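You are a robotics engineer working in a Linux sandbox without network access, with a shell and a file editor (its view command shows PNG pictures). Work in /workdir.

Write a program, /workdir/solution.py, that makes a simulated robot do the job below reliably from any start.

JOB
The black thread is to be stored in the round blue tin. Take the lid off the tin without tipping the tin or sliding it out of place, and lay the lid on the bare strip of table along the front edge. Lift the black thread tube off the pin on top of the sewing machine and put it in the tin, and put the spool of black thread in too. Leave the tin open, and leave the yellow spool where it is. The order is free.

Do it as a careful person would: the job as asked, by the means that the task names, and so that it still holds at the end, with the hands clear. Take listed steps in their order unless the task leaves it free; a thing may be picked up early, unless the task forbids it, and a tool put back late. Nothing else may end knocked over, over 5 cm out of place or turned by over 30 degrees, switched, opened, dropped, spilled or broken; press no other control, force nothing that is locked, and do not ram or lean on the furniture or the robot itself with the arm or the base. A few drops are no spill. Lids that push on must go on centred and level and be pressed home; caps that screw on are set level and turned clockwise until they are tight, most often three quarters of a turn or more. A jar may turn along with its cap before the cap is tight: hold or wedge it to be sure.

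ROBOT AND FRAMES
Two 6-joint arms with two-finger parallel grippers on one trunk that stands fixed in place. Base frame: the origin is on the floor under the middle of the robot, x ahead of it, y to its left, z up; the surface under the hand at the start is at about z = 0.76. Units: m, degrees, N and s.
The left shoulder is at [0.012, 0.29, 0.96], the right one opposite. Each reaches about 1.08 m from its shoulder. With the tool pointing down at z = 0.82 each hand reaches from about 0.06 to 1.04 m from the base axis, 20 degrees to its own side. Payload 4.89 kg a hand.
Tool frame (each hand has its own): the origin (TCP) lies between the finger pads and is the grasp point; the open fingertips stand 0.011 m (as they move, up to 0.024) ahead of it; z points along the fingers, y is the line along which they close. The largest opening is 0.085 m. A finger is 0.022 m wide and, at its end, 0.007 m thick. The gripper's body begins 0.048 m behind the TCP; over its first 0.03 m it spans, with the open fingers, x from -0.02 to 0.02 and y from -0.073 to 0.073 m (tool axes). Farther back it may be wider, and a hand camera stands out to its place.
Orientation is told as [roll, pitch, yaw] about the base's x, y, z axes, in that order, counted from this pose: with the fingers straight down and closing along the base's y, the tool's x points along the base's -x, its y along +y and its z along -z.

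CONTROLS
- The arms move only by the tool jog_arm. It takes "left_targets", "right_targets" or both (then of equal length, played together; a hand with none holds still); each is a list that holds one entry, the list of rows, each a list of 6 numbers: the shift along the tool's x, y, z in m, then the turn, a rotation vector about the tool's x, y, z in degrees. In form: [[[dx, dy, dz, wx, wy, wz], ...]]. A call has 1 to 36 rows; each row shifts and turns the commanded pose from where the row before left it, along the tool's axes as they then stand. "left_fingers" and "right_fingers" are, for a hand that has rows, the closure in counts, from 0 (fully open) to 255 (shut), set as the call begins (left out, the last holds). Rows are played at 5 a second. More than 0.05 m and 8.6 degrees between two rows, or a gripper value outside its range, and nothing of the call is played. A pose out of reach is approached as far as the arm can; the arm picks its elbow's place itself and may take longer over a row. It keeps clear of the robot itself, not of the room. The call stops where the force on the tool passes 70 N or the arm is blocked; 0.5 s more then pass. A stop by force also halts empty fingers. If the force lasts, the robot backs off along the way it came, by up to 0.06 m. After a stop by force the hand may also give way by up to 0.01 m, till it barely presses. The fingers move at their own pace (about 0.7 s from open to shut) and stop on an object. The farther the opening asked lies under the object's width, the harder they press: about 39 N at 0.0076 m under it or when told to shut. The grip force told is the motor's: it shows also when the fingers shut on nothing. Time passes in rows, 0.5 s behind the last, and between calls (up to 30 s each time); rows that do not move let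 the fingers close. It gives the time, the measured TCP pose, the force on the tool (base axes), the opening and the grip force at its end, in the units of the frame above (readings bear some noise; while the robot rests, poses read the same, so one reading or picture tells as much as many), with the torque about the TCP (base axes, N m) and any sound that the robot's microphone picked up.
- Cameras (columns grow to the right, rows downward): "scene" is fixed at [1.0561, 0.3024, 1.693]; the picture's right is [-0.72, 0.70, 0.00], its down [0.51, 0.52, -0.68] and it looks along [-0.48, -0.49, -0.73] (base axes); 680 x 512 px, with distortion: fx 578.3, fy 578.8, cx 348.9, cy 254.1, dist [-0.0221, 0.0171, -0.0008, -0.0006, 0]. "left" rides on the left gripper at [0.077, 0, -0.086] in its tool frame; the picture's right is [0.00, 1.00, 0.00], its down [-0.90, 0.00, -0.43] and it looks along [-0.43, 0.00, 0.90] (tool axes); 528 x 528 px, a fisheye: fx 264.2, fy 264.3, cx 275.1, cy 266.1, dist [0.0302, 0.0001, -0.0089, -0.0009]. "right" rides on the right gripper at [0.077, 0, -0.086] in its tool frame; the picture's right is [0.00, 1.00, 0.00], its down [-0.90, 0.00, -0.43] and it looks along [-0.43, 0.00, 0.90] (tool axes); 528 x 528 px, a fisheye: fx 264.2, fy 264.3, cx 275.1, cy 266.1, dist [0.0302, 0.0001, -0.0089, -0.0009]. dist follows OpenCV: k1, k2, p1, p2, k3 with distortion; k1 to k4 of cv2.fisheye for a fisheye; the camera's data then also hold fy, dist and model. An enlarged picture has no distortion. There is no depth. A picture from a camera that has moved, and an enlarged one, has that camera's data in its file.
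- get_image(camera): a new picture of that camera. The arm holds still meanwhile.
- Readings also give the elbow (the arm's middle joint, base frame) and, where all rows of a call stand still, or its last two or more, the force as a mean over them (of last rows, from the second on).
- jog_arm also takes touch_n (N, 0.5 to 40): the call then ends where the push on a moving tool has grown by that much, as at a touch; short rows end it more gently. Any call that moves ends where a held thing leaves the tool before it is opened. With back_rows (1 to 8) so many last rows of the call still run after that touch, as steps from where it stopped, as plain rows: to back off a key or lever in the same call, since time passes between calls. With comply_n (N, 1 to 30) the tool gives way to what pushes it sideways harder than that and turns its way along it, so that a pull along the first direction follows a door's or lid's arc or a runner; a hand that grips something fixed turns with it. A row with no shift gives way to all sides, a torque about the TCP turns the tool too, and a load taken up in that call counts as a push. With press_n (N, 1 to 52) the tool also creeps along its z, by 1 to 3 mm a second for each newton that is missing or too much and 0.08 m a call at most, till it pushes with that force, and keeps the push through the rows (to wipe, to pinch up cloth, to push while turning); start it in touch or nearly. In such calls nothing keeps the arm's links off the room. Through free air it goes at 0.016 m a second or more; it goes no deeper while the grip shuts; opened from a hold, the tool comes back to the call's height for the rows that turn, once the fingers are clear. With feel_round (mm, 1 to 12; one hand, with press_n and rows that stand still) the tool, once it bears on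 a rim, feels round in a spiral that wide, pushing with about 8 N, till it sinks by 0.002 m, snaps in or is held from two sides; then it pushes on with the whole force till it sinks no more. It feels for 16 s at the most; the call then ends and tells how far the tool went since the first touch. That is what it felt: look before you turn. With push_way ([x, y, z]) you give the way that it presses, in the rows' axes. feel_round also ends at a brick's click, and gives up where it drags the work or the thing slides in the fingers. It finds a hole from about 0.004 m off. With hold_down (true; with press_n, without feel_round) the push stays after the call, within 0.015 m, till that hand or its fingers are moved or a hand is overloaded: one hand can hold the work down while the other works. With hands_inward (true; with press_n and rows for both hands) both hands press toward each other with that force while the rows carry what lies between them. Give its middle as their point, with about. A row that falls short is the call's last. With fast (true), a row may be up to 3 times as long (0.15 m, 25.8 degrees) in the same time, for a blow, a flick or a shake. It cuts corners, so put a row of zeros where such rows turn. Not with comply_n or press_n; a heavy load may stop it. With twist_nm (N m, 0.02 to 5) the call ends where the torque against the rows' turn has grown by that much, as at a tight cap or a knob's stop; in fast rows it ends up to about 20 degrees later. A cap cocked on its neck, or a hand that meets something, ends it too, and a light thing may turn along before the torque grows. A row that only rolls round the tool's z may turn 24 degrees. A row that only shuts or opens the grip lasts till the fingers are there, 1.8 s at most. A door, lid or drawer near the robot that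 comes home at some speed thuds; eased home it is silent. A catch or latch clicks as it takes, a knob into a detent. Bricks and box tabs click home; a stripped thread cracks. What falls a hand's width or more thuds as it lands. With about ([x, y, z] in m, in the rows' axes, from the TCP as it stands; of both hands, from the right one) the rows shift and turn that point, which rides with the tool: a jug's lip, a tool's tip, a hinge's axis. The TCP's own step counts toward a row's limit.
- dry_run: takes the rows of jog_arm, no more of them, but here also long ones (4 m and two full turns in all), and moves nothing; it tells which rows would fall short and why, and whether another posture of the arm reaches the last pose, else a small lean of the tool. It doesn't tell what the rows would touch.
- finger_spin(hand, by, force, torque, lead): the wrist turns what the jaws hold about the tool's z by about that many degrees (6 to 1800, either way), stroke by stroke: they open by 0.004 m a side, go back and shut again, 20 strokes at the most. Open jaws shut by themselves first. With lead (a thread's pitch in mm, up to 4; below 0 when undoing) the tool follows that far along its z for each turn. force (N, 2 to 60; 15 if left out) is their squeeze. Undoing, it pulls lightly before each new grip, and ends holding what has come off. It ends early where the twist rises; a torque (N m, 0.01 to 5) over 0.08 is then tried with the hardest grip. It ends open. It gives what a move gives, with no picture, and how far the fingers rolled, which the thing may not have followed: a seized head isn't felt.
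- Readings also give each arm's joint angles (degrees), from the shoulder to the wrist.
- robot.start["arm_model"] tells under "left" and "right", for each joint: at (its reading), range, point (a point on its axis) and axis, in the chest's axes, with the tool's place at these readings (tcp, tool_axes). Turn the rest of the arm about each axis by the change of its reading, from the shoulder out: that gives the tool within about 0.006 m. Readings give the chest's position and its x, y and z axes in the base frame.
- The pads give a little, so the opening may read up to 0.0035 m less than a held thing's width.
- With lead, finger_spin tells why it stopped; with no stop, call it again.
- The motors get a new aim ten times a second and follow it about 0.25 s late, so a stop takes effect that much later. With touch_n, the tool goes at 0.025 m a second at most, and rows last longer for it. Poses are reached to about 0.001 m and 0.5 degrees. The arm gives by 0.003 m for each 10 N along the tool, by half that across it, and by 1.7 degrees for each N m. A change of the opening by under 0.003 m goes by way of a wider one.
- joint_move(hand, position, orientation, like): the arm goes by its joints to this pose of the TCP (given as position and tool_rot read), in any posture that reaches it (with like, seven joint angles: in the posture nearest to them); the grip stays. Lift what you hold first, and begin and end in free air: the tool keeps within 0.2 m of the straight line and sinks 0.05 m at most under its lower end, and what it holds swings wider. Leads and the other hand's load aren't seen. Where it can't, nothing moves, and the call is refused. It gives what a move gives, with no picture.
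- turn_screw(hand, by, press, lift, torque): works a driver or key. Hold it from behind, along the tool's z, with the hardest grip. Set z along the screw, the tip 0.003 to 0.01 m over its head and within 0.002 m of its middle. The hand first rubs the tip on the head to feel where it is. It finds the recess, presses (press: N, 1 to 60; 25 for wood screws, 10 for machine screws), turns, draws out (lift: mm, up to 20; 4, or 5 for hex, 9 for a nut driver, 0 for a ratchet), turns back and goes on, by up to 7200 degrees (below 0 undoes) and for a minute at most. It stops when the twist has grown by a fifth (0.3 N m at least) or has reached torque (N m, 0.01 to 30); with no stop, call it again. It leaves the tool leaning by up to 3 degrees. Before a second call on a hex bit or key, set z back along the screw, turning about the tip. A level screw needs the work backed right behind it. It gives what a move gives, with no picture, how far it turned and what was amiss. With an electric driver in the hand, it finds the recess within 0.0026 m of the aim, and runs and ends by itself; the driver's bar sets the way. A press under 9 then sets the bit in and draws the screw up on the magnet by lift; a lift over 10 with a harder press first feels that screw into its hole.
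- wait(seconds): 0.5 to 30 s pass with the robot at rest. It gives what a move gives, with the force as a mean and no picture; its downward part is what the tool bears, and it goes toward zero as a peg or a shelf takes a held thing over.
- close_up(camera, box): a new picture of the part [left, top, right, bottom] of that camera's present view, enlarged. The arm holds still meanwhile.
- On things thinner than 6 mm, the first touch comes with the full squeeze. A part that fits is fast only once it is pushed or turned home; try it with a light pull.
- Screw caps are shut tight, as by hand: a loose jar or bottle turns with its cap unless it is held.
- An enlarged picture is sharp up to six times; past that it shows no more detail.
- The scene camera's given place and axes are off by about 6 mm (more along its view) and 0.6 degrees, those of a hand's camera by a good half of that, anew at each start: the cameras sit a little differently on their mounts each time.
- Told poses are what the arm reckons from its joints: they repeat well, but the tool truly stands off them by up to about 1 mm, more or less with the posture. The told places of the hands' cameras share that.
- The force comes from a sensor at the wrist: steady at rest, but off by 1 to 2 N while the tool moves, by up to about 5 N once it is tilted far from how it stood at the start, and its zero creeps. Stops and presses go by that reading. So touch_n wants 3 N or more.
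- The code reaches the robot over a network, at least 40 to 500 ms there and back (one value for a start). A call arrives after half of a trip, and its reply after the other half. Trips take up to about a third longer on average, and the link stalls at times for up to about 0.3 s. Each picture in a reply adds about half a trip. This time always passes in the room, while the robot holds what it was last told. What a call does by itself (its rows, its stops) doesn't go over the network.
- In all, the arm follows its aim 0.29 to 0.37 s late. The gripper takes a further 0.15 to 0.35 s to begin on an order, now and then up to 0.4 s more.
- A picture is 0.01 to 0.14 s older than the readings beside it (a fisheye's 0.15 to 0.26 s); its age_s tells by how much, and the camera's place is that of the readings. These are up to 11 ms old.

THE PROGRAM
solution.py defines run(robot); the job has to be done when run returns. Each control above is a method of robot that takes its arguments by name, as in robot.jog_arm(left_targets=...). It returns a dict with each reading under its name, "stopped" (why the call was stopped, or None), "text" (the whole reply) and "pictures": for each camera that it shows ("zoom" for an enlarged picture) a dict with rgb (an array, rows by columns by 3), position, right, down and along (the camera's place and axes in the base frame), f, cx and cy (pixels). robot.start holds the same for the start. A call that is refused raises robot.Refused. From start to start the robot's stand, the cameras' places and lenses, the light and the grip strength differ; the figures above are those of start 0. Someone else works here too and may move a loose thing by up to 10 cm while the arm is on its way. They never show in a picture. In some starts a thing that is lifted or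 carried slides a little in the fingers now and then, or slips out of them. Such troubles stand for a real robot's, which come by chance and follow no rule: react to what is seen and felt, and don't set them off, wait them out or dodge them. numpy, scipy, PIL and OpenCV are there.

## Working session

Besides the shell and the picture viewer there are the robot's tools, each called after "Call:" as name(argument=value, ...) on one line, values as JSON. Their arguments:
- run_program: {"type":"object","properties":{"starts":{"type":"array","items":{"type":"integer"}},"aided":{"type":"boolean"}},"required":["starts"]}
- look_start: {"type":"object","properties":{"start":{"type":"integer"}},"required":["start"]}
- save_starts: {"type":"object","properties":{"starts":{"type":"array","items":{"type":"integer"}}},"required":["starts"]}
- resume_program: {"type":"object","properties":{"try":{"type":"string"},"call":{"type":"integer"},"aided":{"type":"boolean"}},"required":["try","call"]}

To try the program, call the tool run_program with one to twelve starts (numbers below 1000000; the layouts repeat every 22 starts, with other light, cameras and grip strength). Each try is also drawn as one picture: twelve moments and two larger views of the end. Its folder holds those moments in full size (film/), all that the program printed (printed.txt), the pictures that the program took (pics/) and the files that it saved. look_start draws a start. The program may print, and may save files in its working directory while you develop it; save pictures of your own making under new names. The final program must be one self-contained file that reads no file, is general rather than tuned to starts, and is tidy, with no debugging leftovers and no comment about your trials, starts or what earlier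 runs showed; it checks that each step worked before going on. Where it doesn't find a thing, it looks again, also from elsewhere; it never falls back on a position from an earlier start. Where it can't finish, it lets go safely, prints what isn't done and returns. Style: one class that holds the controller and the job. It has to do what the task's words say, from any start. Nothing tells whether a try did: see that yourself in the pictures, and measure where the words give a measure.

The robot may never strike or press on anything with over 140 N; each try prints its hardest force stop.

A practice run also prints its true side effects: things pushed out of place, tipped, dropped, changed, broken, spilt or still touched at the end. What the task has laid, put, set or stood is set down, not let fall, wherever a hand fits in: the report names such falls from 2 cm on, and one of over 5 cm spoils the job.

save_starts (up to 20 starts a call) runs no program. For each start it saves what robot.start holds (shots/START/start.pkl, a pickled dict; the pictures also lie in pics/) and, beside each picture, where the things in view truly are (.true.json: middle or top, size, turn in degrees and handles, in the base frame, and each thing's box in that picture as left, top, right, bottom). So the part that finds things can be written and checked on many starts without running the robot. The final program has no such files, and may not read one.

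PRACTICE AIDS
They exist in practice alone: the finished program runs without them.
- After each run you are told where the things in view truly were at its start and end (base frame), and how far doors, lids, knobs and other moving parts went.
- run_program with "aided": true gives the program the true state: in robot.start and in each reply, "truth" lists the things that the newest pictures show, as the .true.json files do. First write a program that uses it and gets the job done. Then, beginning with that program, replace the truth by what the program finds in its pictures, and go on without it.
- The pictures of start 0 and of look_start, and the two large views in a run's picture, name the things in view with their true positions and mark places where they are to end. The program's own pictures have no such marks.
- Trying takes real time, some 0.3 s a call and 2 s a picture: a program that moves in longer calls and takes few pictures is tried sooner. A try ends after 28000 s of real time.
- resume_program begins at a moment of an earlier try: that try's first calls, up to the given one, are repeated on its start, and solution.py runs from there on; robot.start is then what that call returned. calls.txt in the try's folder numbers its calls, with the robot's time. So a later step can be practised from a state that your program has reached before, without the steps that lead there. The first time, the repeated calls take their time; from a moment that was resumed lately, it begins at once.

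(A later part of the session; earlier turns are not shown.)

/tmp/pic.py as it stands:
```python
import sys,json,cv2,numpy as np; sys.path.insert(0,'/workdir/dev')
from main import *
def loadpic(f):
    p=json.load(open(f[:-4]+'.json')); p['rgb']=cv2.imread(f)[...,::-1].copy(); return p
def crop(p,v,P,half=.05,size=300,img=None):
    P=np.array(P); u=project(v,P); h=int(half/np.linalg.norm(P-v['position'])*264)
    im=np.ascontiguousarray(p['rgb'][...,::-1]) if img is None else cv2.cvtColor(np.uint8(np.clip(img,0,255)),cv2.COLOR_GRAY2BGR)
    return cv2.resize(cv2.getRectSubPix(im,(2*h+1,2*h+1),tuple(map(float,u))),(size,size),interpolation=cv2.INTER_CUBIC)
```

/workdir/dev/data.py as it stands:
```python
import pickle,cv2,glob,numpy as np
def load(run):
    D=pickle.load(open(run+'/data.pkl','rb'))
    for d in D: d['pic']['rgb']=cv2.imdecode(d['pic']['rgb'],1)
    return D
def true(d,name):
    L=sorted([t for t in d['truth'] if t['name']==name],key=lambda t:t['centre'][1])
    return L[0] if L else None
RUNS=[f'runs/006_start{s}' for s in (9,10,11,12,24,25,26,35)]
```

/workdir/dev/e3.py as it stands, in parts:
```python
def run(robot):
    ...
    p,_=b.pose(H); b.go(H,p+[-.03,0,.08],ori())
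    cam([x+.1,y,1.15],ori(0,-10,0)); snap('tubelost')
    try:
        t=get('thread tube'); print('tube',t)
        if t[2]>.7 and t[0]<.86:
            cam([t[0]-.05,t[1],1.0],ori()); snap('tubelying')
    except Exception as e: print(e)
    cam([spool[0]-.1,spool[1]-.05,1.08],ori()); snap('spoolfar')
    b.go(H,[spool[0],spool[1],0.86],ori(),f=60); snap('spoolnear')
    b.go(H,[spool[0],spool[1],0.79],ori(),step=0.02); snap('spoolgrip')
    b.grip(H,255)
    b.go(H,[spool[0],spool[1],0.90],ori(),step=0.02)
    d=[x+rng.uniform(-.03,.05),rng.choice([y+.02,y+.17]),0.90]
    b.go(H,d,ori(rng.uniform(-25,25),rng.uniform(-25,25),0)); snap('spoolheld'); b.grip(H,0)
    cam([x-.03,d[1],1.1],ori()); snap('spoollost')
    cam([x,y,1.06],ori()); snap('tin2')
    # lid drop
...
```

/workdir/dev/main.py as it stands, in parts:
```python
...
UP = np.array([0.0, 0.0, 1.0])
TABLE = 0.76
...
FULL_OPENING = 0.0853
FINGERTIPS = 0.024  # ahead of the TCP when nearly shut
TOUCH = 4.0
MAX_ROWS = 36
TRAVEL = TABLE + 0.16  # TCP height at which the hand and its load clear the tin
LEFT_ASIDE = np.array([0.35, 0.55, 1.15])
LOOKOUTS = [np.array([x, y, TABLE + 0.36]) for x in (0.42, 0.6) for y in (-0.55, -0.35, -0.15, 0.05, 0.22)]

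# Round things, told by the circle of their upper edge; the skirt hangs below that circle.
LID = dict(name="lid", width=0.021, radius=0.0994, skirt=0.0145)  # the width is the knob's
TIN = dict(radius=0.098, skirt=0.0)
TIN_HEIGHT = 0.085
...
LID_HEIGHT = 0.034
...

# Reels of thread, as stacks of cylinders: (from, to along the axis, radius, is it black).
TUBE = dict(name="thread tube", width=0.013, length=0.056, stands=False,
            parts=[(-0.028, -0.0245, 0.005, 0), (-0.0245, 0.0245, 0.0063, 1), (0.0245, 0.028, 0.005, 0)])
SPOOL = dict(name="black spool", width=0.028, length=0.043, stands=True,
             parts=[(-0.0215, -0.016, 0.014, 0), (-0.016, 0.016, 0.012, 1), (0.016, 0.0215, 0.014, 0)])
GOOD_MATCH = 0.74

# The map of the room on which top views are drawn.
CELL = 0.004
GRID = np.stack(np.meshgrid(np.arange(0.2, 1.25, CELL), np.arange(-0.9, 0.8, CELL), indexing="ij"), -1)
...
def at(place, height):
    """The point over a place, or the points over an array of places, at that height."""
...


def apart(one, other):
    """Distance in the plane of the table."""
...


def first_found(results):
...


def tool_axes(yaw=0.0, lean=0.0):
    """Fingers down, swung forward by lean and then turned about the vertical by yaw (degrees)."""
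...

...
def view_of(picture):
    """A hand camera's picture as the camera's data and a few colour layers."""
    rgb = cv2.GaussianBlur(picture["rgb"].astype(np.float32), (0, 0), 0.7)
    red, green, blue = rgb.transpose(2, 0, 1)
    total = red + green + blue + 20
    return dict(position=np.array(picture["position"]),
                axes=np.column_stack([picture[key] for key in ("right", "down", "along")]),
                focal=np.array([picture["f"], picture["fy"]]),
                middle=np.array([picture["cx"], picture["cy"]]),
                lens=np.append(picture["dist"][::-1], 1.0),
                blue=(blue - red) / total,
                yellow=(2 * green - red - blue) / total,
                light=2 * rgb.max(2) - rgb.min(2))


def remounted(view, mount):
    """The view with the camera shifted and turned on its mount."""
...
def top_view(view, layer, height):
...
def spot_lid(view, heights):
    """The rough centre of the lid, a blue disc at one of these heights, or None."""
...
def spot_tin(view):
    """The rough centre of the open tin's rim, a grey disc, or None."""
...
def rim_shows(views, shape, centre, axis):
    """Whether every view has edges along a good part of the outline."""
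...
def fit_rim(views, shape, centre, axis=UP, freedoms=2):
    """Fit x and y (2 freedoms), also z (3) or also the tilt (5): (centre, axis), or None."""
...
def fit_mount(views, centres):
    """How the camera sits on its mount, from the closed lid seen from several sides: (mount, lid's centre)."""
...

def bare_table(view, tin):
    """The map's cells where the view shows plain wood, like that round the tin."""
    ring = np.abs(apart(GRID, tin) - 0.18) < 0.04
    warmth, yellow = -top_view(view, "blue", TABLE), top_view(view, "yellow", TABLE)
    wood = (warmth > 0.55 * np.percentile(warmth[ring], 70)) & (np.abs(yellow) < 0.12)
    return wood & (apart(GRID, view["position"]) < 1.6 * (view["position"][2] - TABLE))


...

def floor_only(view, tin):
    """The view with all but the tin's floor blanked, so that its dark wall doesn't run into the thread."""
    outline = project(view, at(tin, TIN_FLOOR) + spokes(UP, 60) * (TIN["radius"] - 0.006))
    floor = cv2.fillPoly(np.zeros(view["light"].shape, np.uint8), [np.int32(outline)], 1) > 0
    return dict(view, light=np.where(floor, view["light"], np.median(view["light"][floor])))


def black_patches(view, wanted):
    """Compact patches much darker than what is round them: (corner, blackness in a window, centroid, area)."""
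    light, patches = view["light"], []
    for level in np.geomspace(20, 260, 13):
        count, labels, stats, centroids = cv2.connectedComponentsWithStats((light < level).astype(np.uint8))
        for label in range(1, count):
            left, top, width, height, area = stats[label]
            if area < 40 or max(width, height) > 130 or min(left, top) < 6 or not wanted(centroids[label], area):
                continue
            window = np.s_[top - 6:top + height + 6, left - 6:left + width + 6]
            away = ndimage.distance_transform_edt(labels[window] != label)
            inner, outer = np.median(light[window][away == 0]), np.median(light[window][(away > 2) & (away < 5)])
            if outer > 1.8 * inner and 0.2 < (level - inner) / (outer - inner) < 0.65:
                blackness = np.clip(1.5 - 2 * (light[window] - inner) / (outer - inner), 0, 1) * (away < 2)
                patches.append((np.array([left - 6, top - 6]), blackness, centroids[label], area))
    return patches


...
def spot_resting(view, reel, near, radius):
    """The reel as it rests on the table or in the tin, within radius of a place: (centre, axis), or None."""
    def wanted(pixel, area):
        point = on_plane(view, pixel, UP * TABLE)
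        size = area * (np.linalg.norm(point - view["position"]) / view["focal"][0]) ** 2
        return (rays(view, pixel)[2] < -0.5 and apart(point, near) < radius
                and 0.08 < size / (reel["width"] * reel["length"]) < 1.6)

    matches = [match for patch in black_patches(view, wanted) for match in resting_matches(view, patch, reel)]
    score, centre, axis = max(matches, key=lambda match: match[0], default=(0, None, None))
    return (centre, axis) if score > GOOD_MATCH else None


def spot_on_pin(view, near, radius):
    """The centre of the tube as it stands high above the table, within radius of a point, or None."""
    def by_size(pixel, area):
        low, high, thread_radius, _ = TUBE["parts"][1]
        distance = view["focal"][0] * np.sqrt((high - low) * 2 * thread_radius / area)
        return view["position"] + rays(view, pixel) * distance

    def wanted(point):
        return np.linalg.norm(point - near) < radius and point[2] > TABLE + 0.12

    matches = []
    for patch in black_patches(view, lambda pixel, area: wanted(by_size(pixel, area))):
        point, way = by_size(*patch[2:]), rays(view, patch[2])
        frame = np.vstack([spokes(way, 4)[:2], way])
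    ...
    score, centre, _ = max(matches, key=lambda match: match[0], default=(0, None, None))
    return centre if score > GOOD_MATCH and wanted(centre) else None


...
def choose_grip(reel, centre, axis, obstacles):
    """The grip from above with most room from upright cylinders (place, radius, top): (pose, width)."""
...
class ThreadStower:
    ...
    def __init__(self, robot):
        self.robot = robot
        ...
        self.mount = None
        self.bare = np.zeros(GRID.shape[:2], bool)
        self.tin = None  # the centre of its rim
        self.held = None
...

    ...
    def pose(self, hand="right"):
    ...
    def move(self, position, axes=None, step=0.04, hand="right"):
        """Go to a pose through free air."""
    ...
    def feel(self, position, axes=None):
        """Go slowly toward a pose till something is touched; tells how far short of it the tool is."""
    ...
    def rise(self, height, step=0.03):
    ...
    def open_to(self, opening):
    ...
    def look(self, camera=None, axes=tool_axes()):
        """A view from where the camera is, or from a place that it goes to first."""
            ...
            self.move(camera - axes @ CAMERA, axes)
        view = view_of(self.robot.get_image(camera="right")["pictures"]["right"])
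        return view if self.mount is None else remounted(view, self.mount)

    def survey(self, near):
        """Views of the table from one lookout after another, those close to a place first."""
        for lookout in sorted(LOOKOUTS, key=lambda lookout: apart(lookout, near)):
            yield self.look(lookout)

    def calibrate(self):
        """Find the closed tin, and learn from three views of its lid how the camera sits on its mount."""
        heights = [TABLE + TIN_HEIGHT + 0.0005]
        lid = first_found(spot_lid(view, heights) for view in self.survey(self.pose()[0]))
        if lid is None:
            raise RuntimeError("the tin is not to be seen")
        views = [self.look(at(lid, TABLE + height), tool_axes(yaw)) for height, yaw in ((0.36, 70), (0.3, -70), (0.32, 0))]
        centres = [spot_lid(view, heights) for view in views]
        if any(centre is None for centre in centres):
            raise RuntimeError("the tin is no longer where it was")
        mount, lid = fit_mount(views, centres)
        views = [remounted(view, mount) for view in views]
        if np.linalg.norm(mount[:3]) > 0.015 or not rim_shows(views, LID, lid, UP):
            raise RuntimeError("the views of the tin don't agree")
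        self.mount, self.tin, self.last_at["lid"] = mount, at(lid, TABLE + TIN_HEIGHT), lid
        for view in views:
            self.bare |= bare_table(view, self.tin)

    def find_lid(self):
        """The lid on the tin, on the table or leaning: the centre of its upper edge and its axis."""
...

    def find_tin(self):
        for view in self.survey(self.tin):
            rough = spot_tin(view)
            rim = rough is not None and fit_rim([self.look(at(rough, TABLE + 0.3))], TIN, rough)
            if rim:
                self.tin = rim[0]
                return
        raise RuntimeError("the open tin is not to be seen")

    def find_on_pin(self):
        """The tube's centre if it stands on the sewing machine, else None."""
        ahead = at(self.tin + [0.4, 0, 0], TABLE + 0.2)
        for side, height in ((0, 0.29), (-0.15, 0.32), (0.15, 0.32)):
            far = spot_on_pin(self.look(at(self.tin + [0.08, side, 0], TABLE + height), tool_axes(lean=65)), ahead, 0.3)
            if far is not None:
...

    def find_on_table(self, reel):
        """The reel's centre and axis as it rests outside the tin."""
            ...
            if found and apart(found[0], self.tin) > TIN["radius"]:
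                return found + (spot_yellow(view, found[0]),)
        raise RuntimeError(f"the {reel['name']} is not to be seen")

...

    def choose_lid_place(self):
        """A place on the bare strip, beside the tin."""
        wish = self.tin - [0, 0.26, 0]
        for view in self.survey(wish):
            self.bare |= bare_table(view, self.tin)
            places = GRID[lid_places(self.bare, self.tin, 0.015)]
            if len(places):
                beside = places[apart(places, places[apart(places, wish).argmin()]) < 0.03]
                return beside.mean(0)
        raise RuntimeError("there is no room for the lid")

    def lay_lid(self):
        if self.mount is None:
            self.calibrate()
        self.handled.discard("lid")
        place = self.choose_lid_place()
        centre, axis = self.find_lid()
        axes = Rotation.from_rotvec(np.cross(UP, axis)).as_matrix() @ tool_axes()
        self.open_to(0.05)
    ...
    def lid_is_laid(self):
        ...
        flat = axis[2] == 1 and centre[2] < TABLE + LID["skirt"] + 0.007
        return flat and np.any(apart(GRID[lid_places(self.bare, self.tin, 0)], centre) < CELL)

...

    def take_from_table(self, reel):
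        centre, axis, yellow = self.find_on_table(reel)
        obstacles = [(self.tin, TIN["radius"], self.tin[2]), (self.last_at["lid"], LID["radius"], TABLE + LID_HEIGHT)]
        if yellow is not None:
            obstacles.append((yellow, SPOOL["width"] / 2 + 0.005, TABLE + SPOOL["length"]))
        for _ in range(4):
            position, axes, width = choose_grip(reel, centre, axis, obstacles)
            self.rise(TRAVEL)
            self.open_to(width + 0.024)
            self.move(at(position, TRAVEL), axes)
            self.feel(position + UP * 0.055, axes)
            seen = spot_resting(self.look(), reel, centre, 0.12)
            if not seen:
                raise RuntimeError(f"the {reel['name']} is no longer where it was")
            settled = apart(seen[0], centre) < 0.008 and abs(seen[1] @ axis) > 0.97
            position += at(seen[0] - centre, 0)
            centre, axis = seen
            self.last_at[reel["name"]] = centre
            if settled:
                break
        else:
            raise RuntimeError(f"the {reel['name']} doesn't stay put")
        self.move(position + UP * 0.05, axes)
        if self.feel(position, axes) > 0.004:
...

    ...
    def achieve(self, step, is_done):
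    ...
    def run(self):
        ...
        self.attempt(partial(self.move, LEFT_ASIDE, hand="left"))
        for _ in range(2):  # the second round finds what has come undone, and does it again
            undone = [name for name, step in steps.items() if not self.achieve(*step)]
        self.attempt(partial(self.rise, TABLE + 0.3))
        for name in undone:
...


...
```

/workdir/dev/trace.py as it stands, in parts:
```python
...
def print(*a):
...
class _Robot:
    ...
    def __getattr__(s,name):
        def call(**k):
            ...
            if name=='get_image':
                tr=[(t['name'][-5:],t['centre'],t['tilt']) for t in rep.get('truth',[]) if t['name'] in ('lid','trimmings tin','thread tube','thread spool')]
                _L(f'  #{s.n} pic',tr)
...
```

View /workdir/v/a.png

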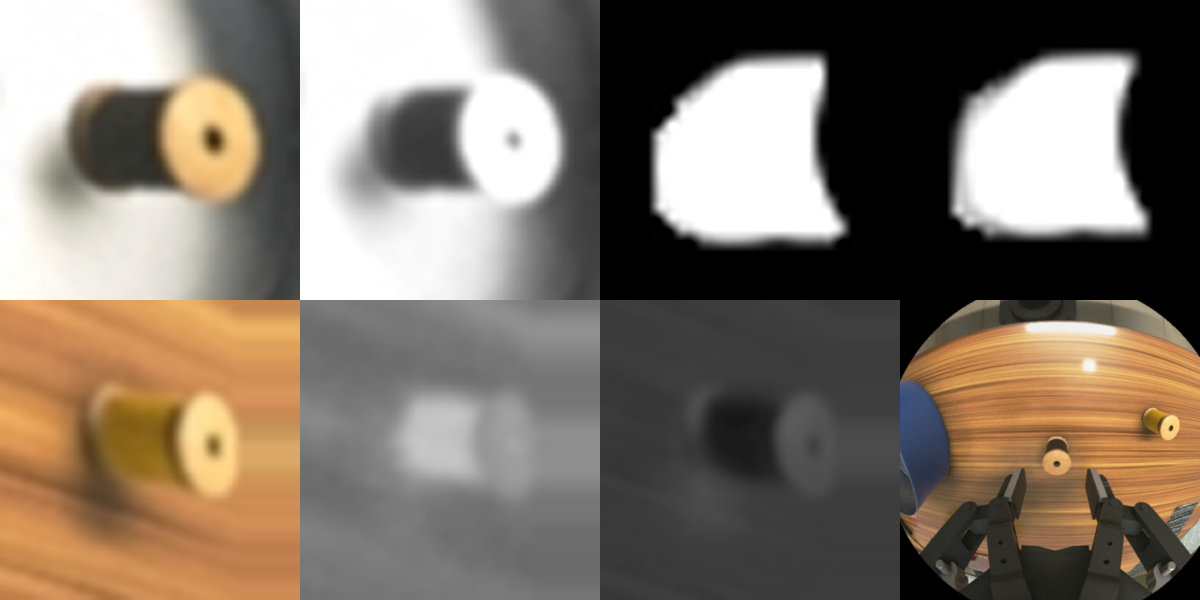

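```bash
cd /workdir && cat > /tmp/ed.py <<'EOF'
def edit(pairs,f='/workdir/dev/main.py'):
    s=open(f).read()
    for a,b in pairs:
        if isinstance(a,tuple):
            i=s.index(a[0]); j=s.index(a[1],i); s=s[:i]+b+s[j:]
        else:
            assert s.count(a)==1,(s.count(a),a); s=s.replace(a,b)
    open(f,'w').write(s)
EOF
python - <<'EOF'
import sys; sys.path.insert(0,'/tmp')
from ed import edit
edit([
('''LOOKOUTS = [np.array([x, y, TABLE + 0.36]) for x in (0.42, 0.6) for y in (-0.55, -0.35, -0.15, 0.05, 0.22)]
''','''LOOKOUTS = np.array([(x, y, TABLE + 0.36) for x in (0.4, 0.62) for y in (-0.55, -0.35, -0.15, 0.05, 0.22)])
'''),
('''FINGERTIPS = 0.024  # ahead of the TCP when nearly shut
''','''FINGERTIPS = 0.024  # ahead of the TCP when nearly shut
HAND_ROW = 0.19  # the hand shows in its own camera from this far (radians) below the picture's middle
'''),
('width=0.013, length=0.056, stands=False,','width=0.013, length=0.056, stands=False, match=0.8,'),
('width=0.028, length=0.043, stands=True,','width=0.028, length=0.043, stands=True, match=0.68,'),
('GOOD_MATCH = 0.74\n',''),
('# Reels of thread, as stacks of cylinders: (from, to along the axis, radius, is it black).',
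 '# Reels of thread, as stacks of cylinders: (from, to along the axis, radius, is it black).\n# A black patch is taken for a reel if the two overlap by more than match.'),
('yellow=(2 * green - red - blue) / total','yellow=(green - blue) / total'),
(('def bare_table','def floor_only'),'''def bare_table(view):
    """The map's cells where the view shows plain wood, like most of what is warm in colour."""
    near = apart(GRID, view["position"]) < 1.4 * (view["position"][2] - TABLE)
    warmth, yellow = -top_view(view, "blue", TABLE), top_view(view, "yellow", TABLE)
    wood = near & (warmth > 0.6 * np.percentile(warmth[near], 85))
    return wood & (np.abs(yellow - np.median(yellow[wood])) < 0.09)


def lid_places(bare, margin):
    """Places on the map where the lid would lie along the table's front edge, that far from everything else."""
    room = ndimage.distance_transform_edt(ndimage.median_filter(bare, 3)) * CELL
    edge = np.percentile(GRID[..., 0][room > 0.02], 1) - 0.02
    return GRID[(room > LID["radius"] + margin) & (GRID[..., 0] < edge + LID["radius"] + 0.06 - margin)]


def spot_yellow(view, near):
    """The rough place of the yellow spool if it stands close to another place, or None."""
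    close = apart(GRID, near) < 0.12
    yellow = top_view(view, "yellow", TABLE + SPOOL["length"] / 2)[close]
    thread = yellow > np.percentile(yellow, 70) + 0.09
    return np.median(GRID[close][thread], 0) if thread.sum() > 5 else None


'''),
('''            if area < 40 or max(width, height) > 130 or min(left, top) < 6 or not wanted(centroids[label], area):
                continue
''','''            if area < 40 or max(width, height) > 130 or min(left, top) < 6:
                continue
            if centroids[label][1] > hand_row or not wanted(centroids[label], area):
                continue
'''),
('''    light, patches = view["light"], []
''','''    light, patches = view["light"], []
    hand_row = view["middle"][1] + HAND_ROW * view["focal"][1]
'''),
('if score > GOOD_MATCH else None','if score > reel["match"] else None'),
('if score > GOOD_MATCH and','if score > TUBE["match"] and'),
('''        self.bare = np.zeros(GRID.shape[:2], bool)
        self.tin''','''        self.bare = None
        self.tin'''),
(('    def survey','    def find_lid'),'''    def survey(self, near):
        """Views of the table: from over a place, then from one lookout after another."""
        yield self.look(np.clip(at(near, 0), LOOKOUTS.min(0), LOOKOUTS.max(0)))
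        for lookout in LOOKOUTS[np.argsort(apart(LOOKOUTS, near))]:
            yield self.look(lookout)

    def calibrate(self):
        """Find the closed tin, and learn from three views of its lid how the camera sits on its mount."""
        heights = [TABLE + TIN_HEIGHT + 0.0005]
        lid = first_found(spot_lid(view, heights) for view in self.survey(self.pose()[0]))
        if lid is None:
            raise RuntimeError("the tin is not to be seen")
        views = [self.look(at(lid, TABLE + height), tool_axes(yaw))
                 for height, yaw in ((0.36, 70), (0.32, 0), (0.3, -70))]
        centres = [spot_lid(view, heights) for view in views]
        if any(centre is None for centre in centres):
            raise RuntimeError("the tin is no longer where it was")
        mount, lid = fit_mount(views, centres)
        if np.linalg.norm(mount[:3]) > 0.015 or not rim_shows([remounted(view, mount) for view in views], LID, lid, UP):
            raise RuntimeError("the views of the tin don't agree")
        self.mount, self.tin, self.last_at["lid"] = mount, at(lid, TABLE + TIN_HEIGHT), lid

'''),
(('    def find_tin','    def find_on_pin'),'''    def find_tin(self):
        for view in self.survey(self.tin):
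            rough = spot_tin(view)
            if rough is None:
                continue
            if apart(rough, view["position"]) > 0.04:
                view = self.look(at(rough, TABLE + 0.33))
            rim = fit_rim([view], TIN, rough)
            if rim:
                self.tin = rim[0]
                return
        raise RuntimeError("the open tin is not to be seen")

'''),
('return found + (spot_yellow(view, found[0]),)','return found'),
(('    def choose_lid_place','        centre, axis = self.find_lid()\n        axes'),'''    def choose_lid_place(self):
        """A place on the bare strip, beside the tin if there is room."""
        wish = self.tin - [0, 0.26, 0]
        self.bare = np.zeros(GRID.shape[:2], bool)
        for view in self.survey(wish):
            self.bare |= bare_table(view)
            places = lid_places(self.bare, 0.015)
            if len(places):
                return places[apart(places, places[apart(places, wish).argmin()]) < 0.04].mean(0)
        raise RuntimeError("there is no room for the lid")

    def lay_lid(self):
        self.handled.discard("lid")
        place = self.choose_lid_place()
'''),
('np.any(apart(GRID[lid_places(self.bare, self.tin, 0)], centre) < CELL)','np.any(apart(lid_places(self.bare, 0), centre) < CELL)'),
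(('    def take_from_table','        self.move(position + UP * 0.05, axes)'),'''    def take_from_table(self, reel):
        obstacles = [(self.tin, TIN["radius"], self.tin[2]), (self.last_at["lid"], LID["radius"], TABLE + LID_HEIGHT)]
        position, axes, width = choose_grip(reel, *self.find_on_table(reel), obstacles)
        for _ in range(4):
            self.rise(TRAVEL)
            self.open_to(width + 0.024)
            self.move(at(position, TRAVEL), axes)
            self.feel(position + UP * 0.055, axes)
            view = self.look()
            seen, yellow = spot_resting(view, reel, position, 0.12), spot_yellow(view, position)
            if not seen:
                raise RuntimeError(f"the {reel['name']} is no longer where it was")
            if yellow is not None:
                obstacles.append((yellow, SPOOL["width"] / 2 + 0.005, TABLE + SPOOL["length"]))
            self.last_at[reel["name"]] = seen[0]
            position, axes, width = choose_grip(reel, *seen, obstacles)
            here, here_axes = self.pose()
            if apart(position, here) < 0.008 and axes[:, 0] @ here_axes[:, 0] > 0.95:
                break
        else:
            raise RuntimeError(f"the {reel['name']} doesn't stay put")
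        self.open_to(width + 0.024)
'''),
('''        for _ in range(2):  # the second round finds what has come undone, and does it again
            undone = [name for name, step in steps.items() if not self.achieve(*step)]
''','''        undone = list(steps)
        if self.achieve(self.calibrate, lambda: self.tin is not None):
            for _ in range(2):  # the second round finds what has come undone, and does it again
                undone = [name for name, step in steps.items() if not self.achieve(*step)]
'''),
])
EOF
cat > /tmp/j.py <<'EOF'
import sys; sys.path.insert(0,'/tmp')
from pic import *
from mont import mont
import data,pickle,glob
ims=[];V=[]
for s in range(40):
    st=pickle.load(open(f'shots/{s}/start.pkl','rb')); p=st['pictures']['right']
    T=json.load(open(f'shots/{s}/pics/000_scene.true.json'))['things']; tin=np.array([t for t in T if t['name']=='trimmings tin'][0]['centre'])
    V.append((str(s),p,tin))
for run in data.RUNS:
    D=data.load(run); V.append((run[-4:],D[0]['pic'],np.array(data.true(D[0],'trimmings tin')['centre'])))
for name,p,tin in V:
    v=view_of(p); bare=bare_table(v); pl=lid_places(bare,.015); wish=tin-[0,.26,0]
    room = ndimage.distance_transform_edt(ndimage.median_filter(bare, 3)) * CELL
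    edge = np.percentile(GRID[..., 0][room > 0.02], 1) - 0.02
    place=pl[apart(pl,pl[apart(pl,wish).argmin()])<.04].mean(0) if len(pl) else None
    print(name,round(edge-tin[0],3),None if place is None else np.round(place-tin[:2],3),end=' | ')
    top=np.dstack([top_view(dict(v,c=p['rgb'][...,k].astype(np.float32)),'c',TABLE) for k in (2,1,0)]).astype(np.uint8)
    top[~bare]=top[~bare]//2+np.array([90,0,0],np.uint8)
    for q in pl: top[int(round((q[0]-.2)/CELL)),int(round((q[1]+.9)/CELL))]=(0,255,0)
    top=np.ascontiguousarray(top[:200,:300]); cv2.putText(top,name,(2,12),0,.45,(0,255,255)); ims.append(top[::1])
cv2.imwrite('v/a.png',cv2.resize(np.vstack([np.hstack(ims[i:i+6]) for i in range(0,48,6)]),None,fx=.75,fy=.75,interpolation=cv2.INTER_AREA))
print()
for run in data.RUNS:
    D=data.load(run); s=''
    for d in D:
        if d['tag'] in('spoolnear',):
            v=view_of(d['pic']); t=[t for t in d['truth'] if t['name']=='thread spool']; t=np.array(max(t,key=lambda t:t['centre'][1])['centre'])
            for near in (t+[.02,-.06,0],t+[.04,-.2,0]):
                r=spot_yellow(v,near); s+=f' {None if r is None else np.round(r-t[:2],3)}'
    print(s)
EOF
python /tmp/j.py
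```

```text
0 -0.347 None | 1 -0.247 None | 2 -0.189 None | 3 -0.123 [ 0.    -0.262] | 4 -0.119 [ 0.004 -0.261] | 5 -0.129 [-0.001 -0.261] | 6 -0.131 [-0.003 -0.26 ] | 7 -0.123 [ 0.001 -0.26 ] | 8 -0.125 [-0.001 -0.259] | 9 -0.127 [ 0.001 -0.261] | 10 -0.119 [ 0.005 -0.261] | 11 -0.129 [-0.003 -0.26 ] | 12 -0.127 [-0.001 -0.26 ] | 13 -0.123 [ 0.004 -0.26 ] | 14 -0.129 [-0.005 -0.26 ] | 15 -0.123 [ 0.001 -0.26 ] | 16 -0.123 [-0.001 -0.26 ] | 17 -0.117 [ 0.008 -0.26 ] | 18 -0.119 [ 0.002 -0.261] | 19 -0.121 [ 0.001 -0.26 ] | 20 -0.117 [ 0.006 -0.26 ] | 21 -0.125 [ 0.004 -0.304] | 22 -0.127 [-0.    -0.261] | 23 -0.119 [ 0.003 -0.26 ] | 24 -0.121 [ 0.008 -0.32 ] | 25 -0.123 [ 0.003 -0.261] | 26 -0.111 [ 0.014 -0.327] | 27 -0.125 [ 0.003 -0.26 ] | 28 -0.119 [ 0.007 -0.26 ] | 29 -0.127 [-0.003 -0.26 ] | 30 -0.117 [ 0.005 -0.26 ] | 31 -0.127 [ 0.001 -0.26 ] | 32 -0.119 [ 0.003 -0.26 ] | 33 -0.125 [-0.001 -0.26 ] | 34 -0.131 [-0.003 -0.26 ] | 35 -0.247 None | 36 -0.125 [ 0.001 -0.261] | 37 -0.123 [ 0.003 -0.26 ] | 38 -0.123 [ 0.001 -0.26 ] | 39 -0.121 [ 0.005 -0.26 ] | art9 -0.123 [ 0.002 -0.262] | rt10 -0.119 [ 0.006 -0.265] | rt11 -0.129 [-0.001 -0.262] | rt12 -0.123 [-0.    -0.262] | rt24 -0.121 [ 0.003 -0.26 ] | rt25 -0.119 [ 0.006 -0.261] | rt26 -0.115 [ 0.009 -0.26 ] | rt35 -0.203 None | 
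 [-0.007 -0.01 ] None
 [ 0.001 -0.006] None
 [-0.005 -0.01 ] None
 [-0.005 -0.014] None
 [-0.005 -0.01 ] None
 [-0.003 -0.014] None
 [-0.003 -0.01 ] None
 [-0.003 -0.006] None
```

View /workdir/v/a.png

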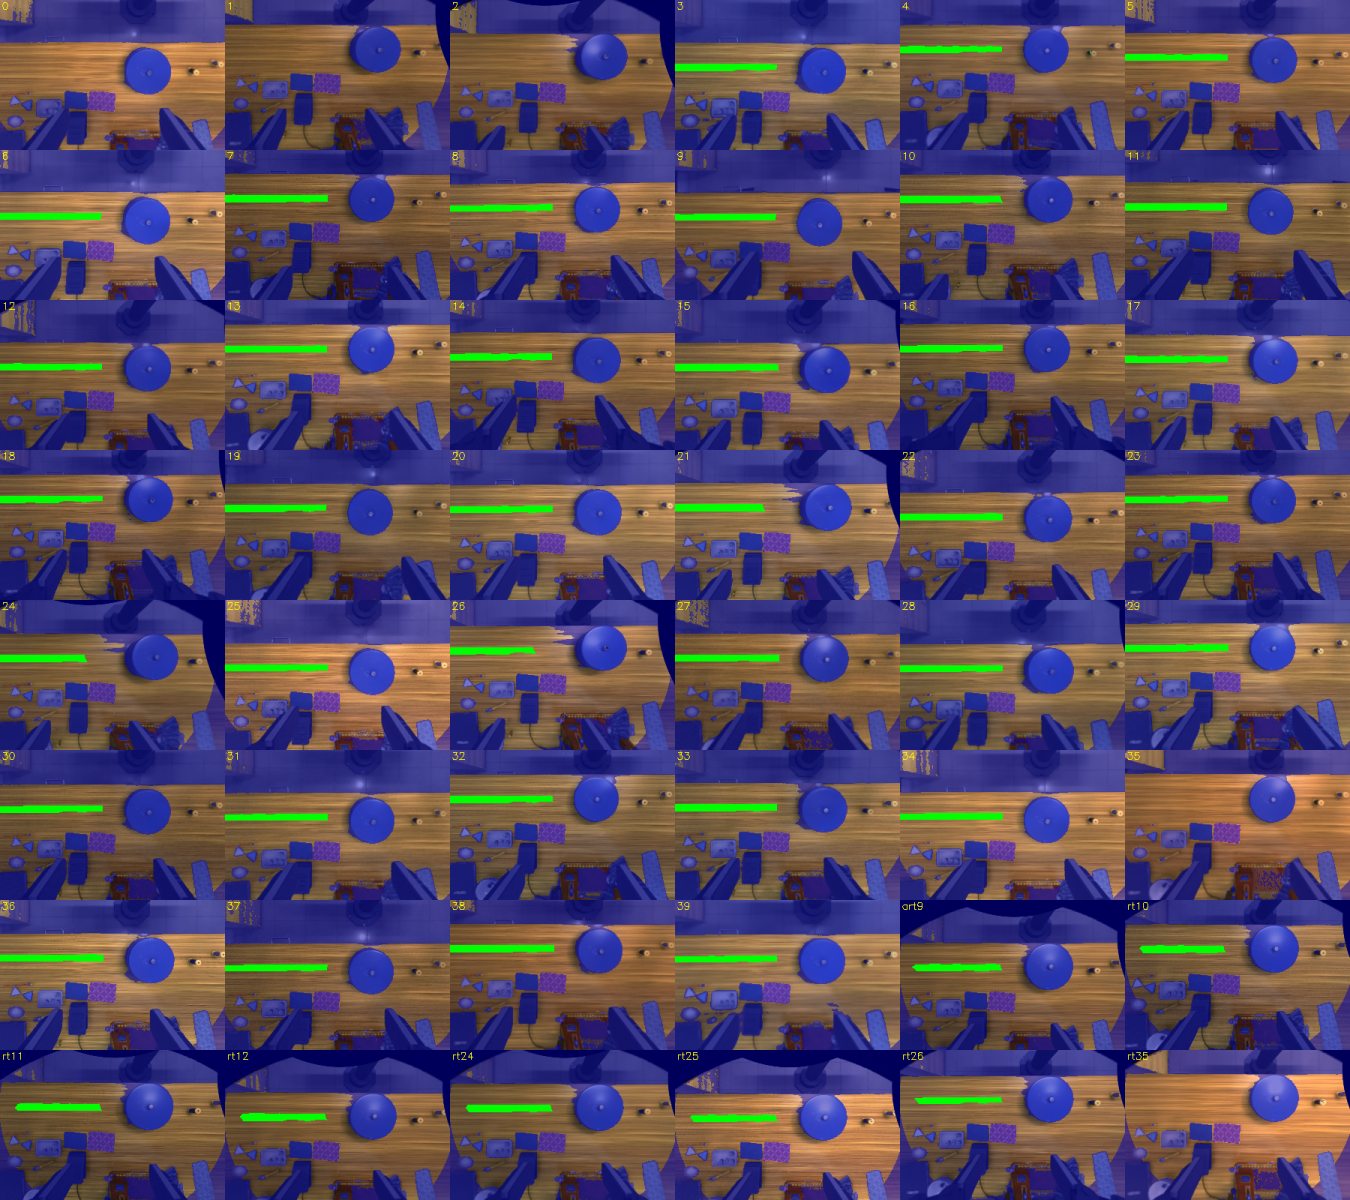

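```bash
cd /workdir && python - <<'EOF'
import sys; sys.path.insert(0,'/tmp')
from ed import edit
edit([
('''    edge = np.percentile(GRID[..., 0][room > 0.02], 1) - 0.02
''','''    fronts = np.where(room > 0.02, GRID[..., 0], np.inf).min(0) - 0.02
    edge = np.median(fronts[np.isfinite(fronts)])
'''),
])
EOF
sed -i 's/^    edge = .*/    fronts = np.where(room > 0.02, GRID[..., 0], np.inf).min(0) - 0.02; edge=np.median(fronts[np.isfinite(fronts)])/' /tmp/j.py; python /tmp/j.py | head -1 | tr '|' '\n' | awk '{print $2}' | sort -n | sed -n '2p;25p;$p'; python /tmp/j.py | head -1 | grep -o None | wc -l
cat dev/main.py dev/trace.py > solution.py
cat > dev/brief.py <<'EOF'
import sys,re,glob
for d in sorted(glob.glob(f'runs/{sys.argv[1]}_*')):
    try: L=open(d+'/log.txt').read().replace('np.float64','')
    except Exception: continue
    sc=re.findall(r"spot_(resting|on_pin) \[(?:'\w+ (\w+)')?\] -> (None|\[).*?(?:best \(\(([\d.]+)|\d\.\ds)",L)
    print(d[5:],' '.join((b or 'pin')[:3]+(':' if c!='None' else '!')+s[1:] for a,b,c,s in sc),'| pin',re.findall(r'find_on_pin -> (.*)',L)[:1],'| w',re.findall(r'weigh -> (.*)',L)[:2],'| rimNone',len(re.findall(r'fit_rim.*-> None',L)),'| touch',[m for m in re.findall(r'jog_ \[.*?, .*?, (.*?)\].*STOP',L)])
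    for l in L.split('\n'):
        if 'Trouble' in l or 'Not done' in l or 'thud' in l: print('    ',l[:200])
EOF
```

```text
-0.131
-0.123

0
```

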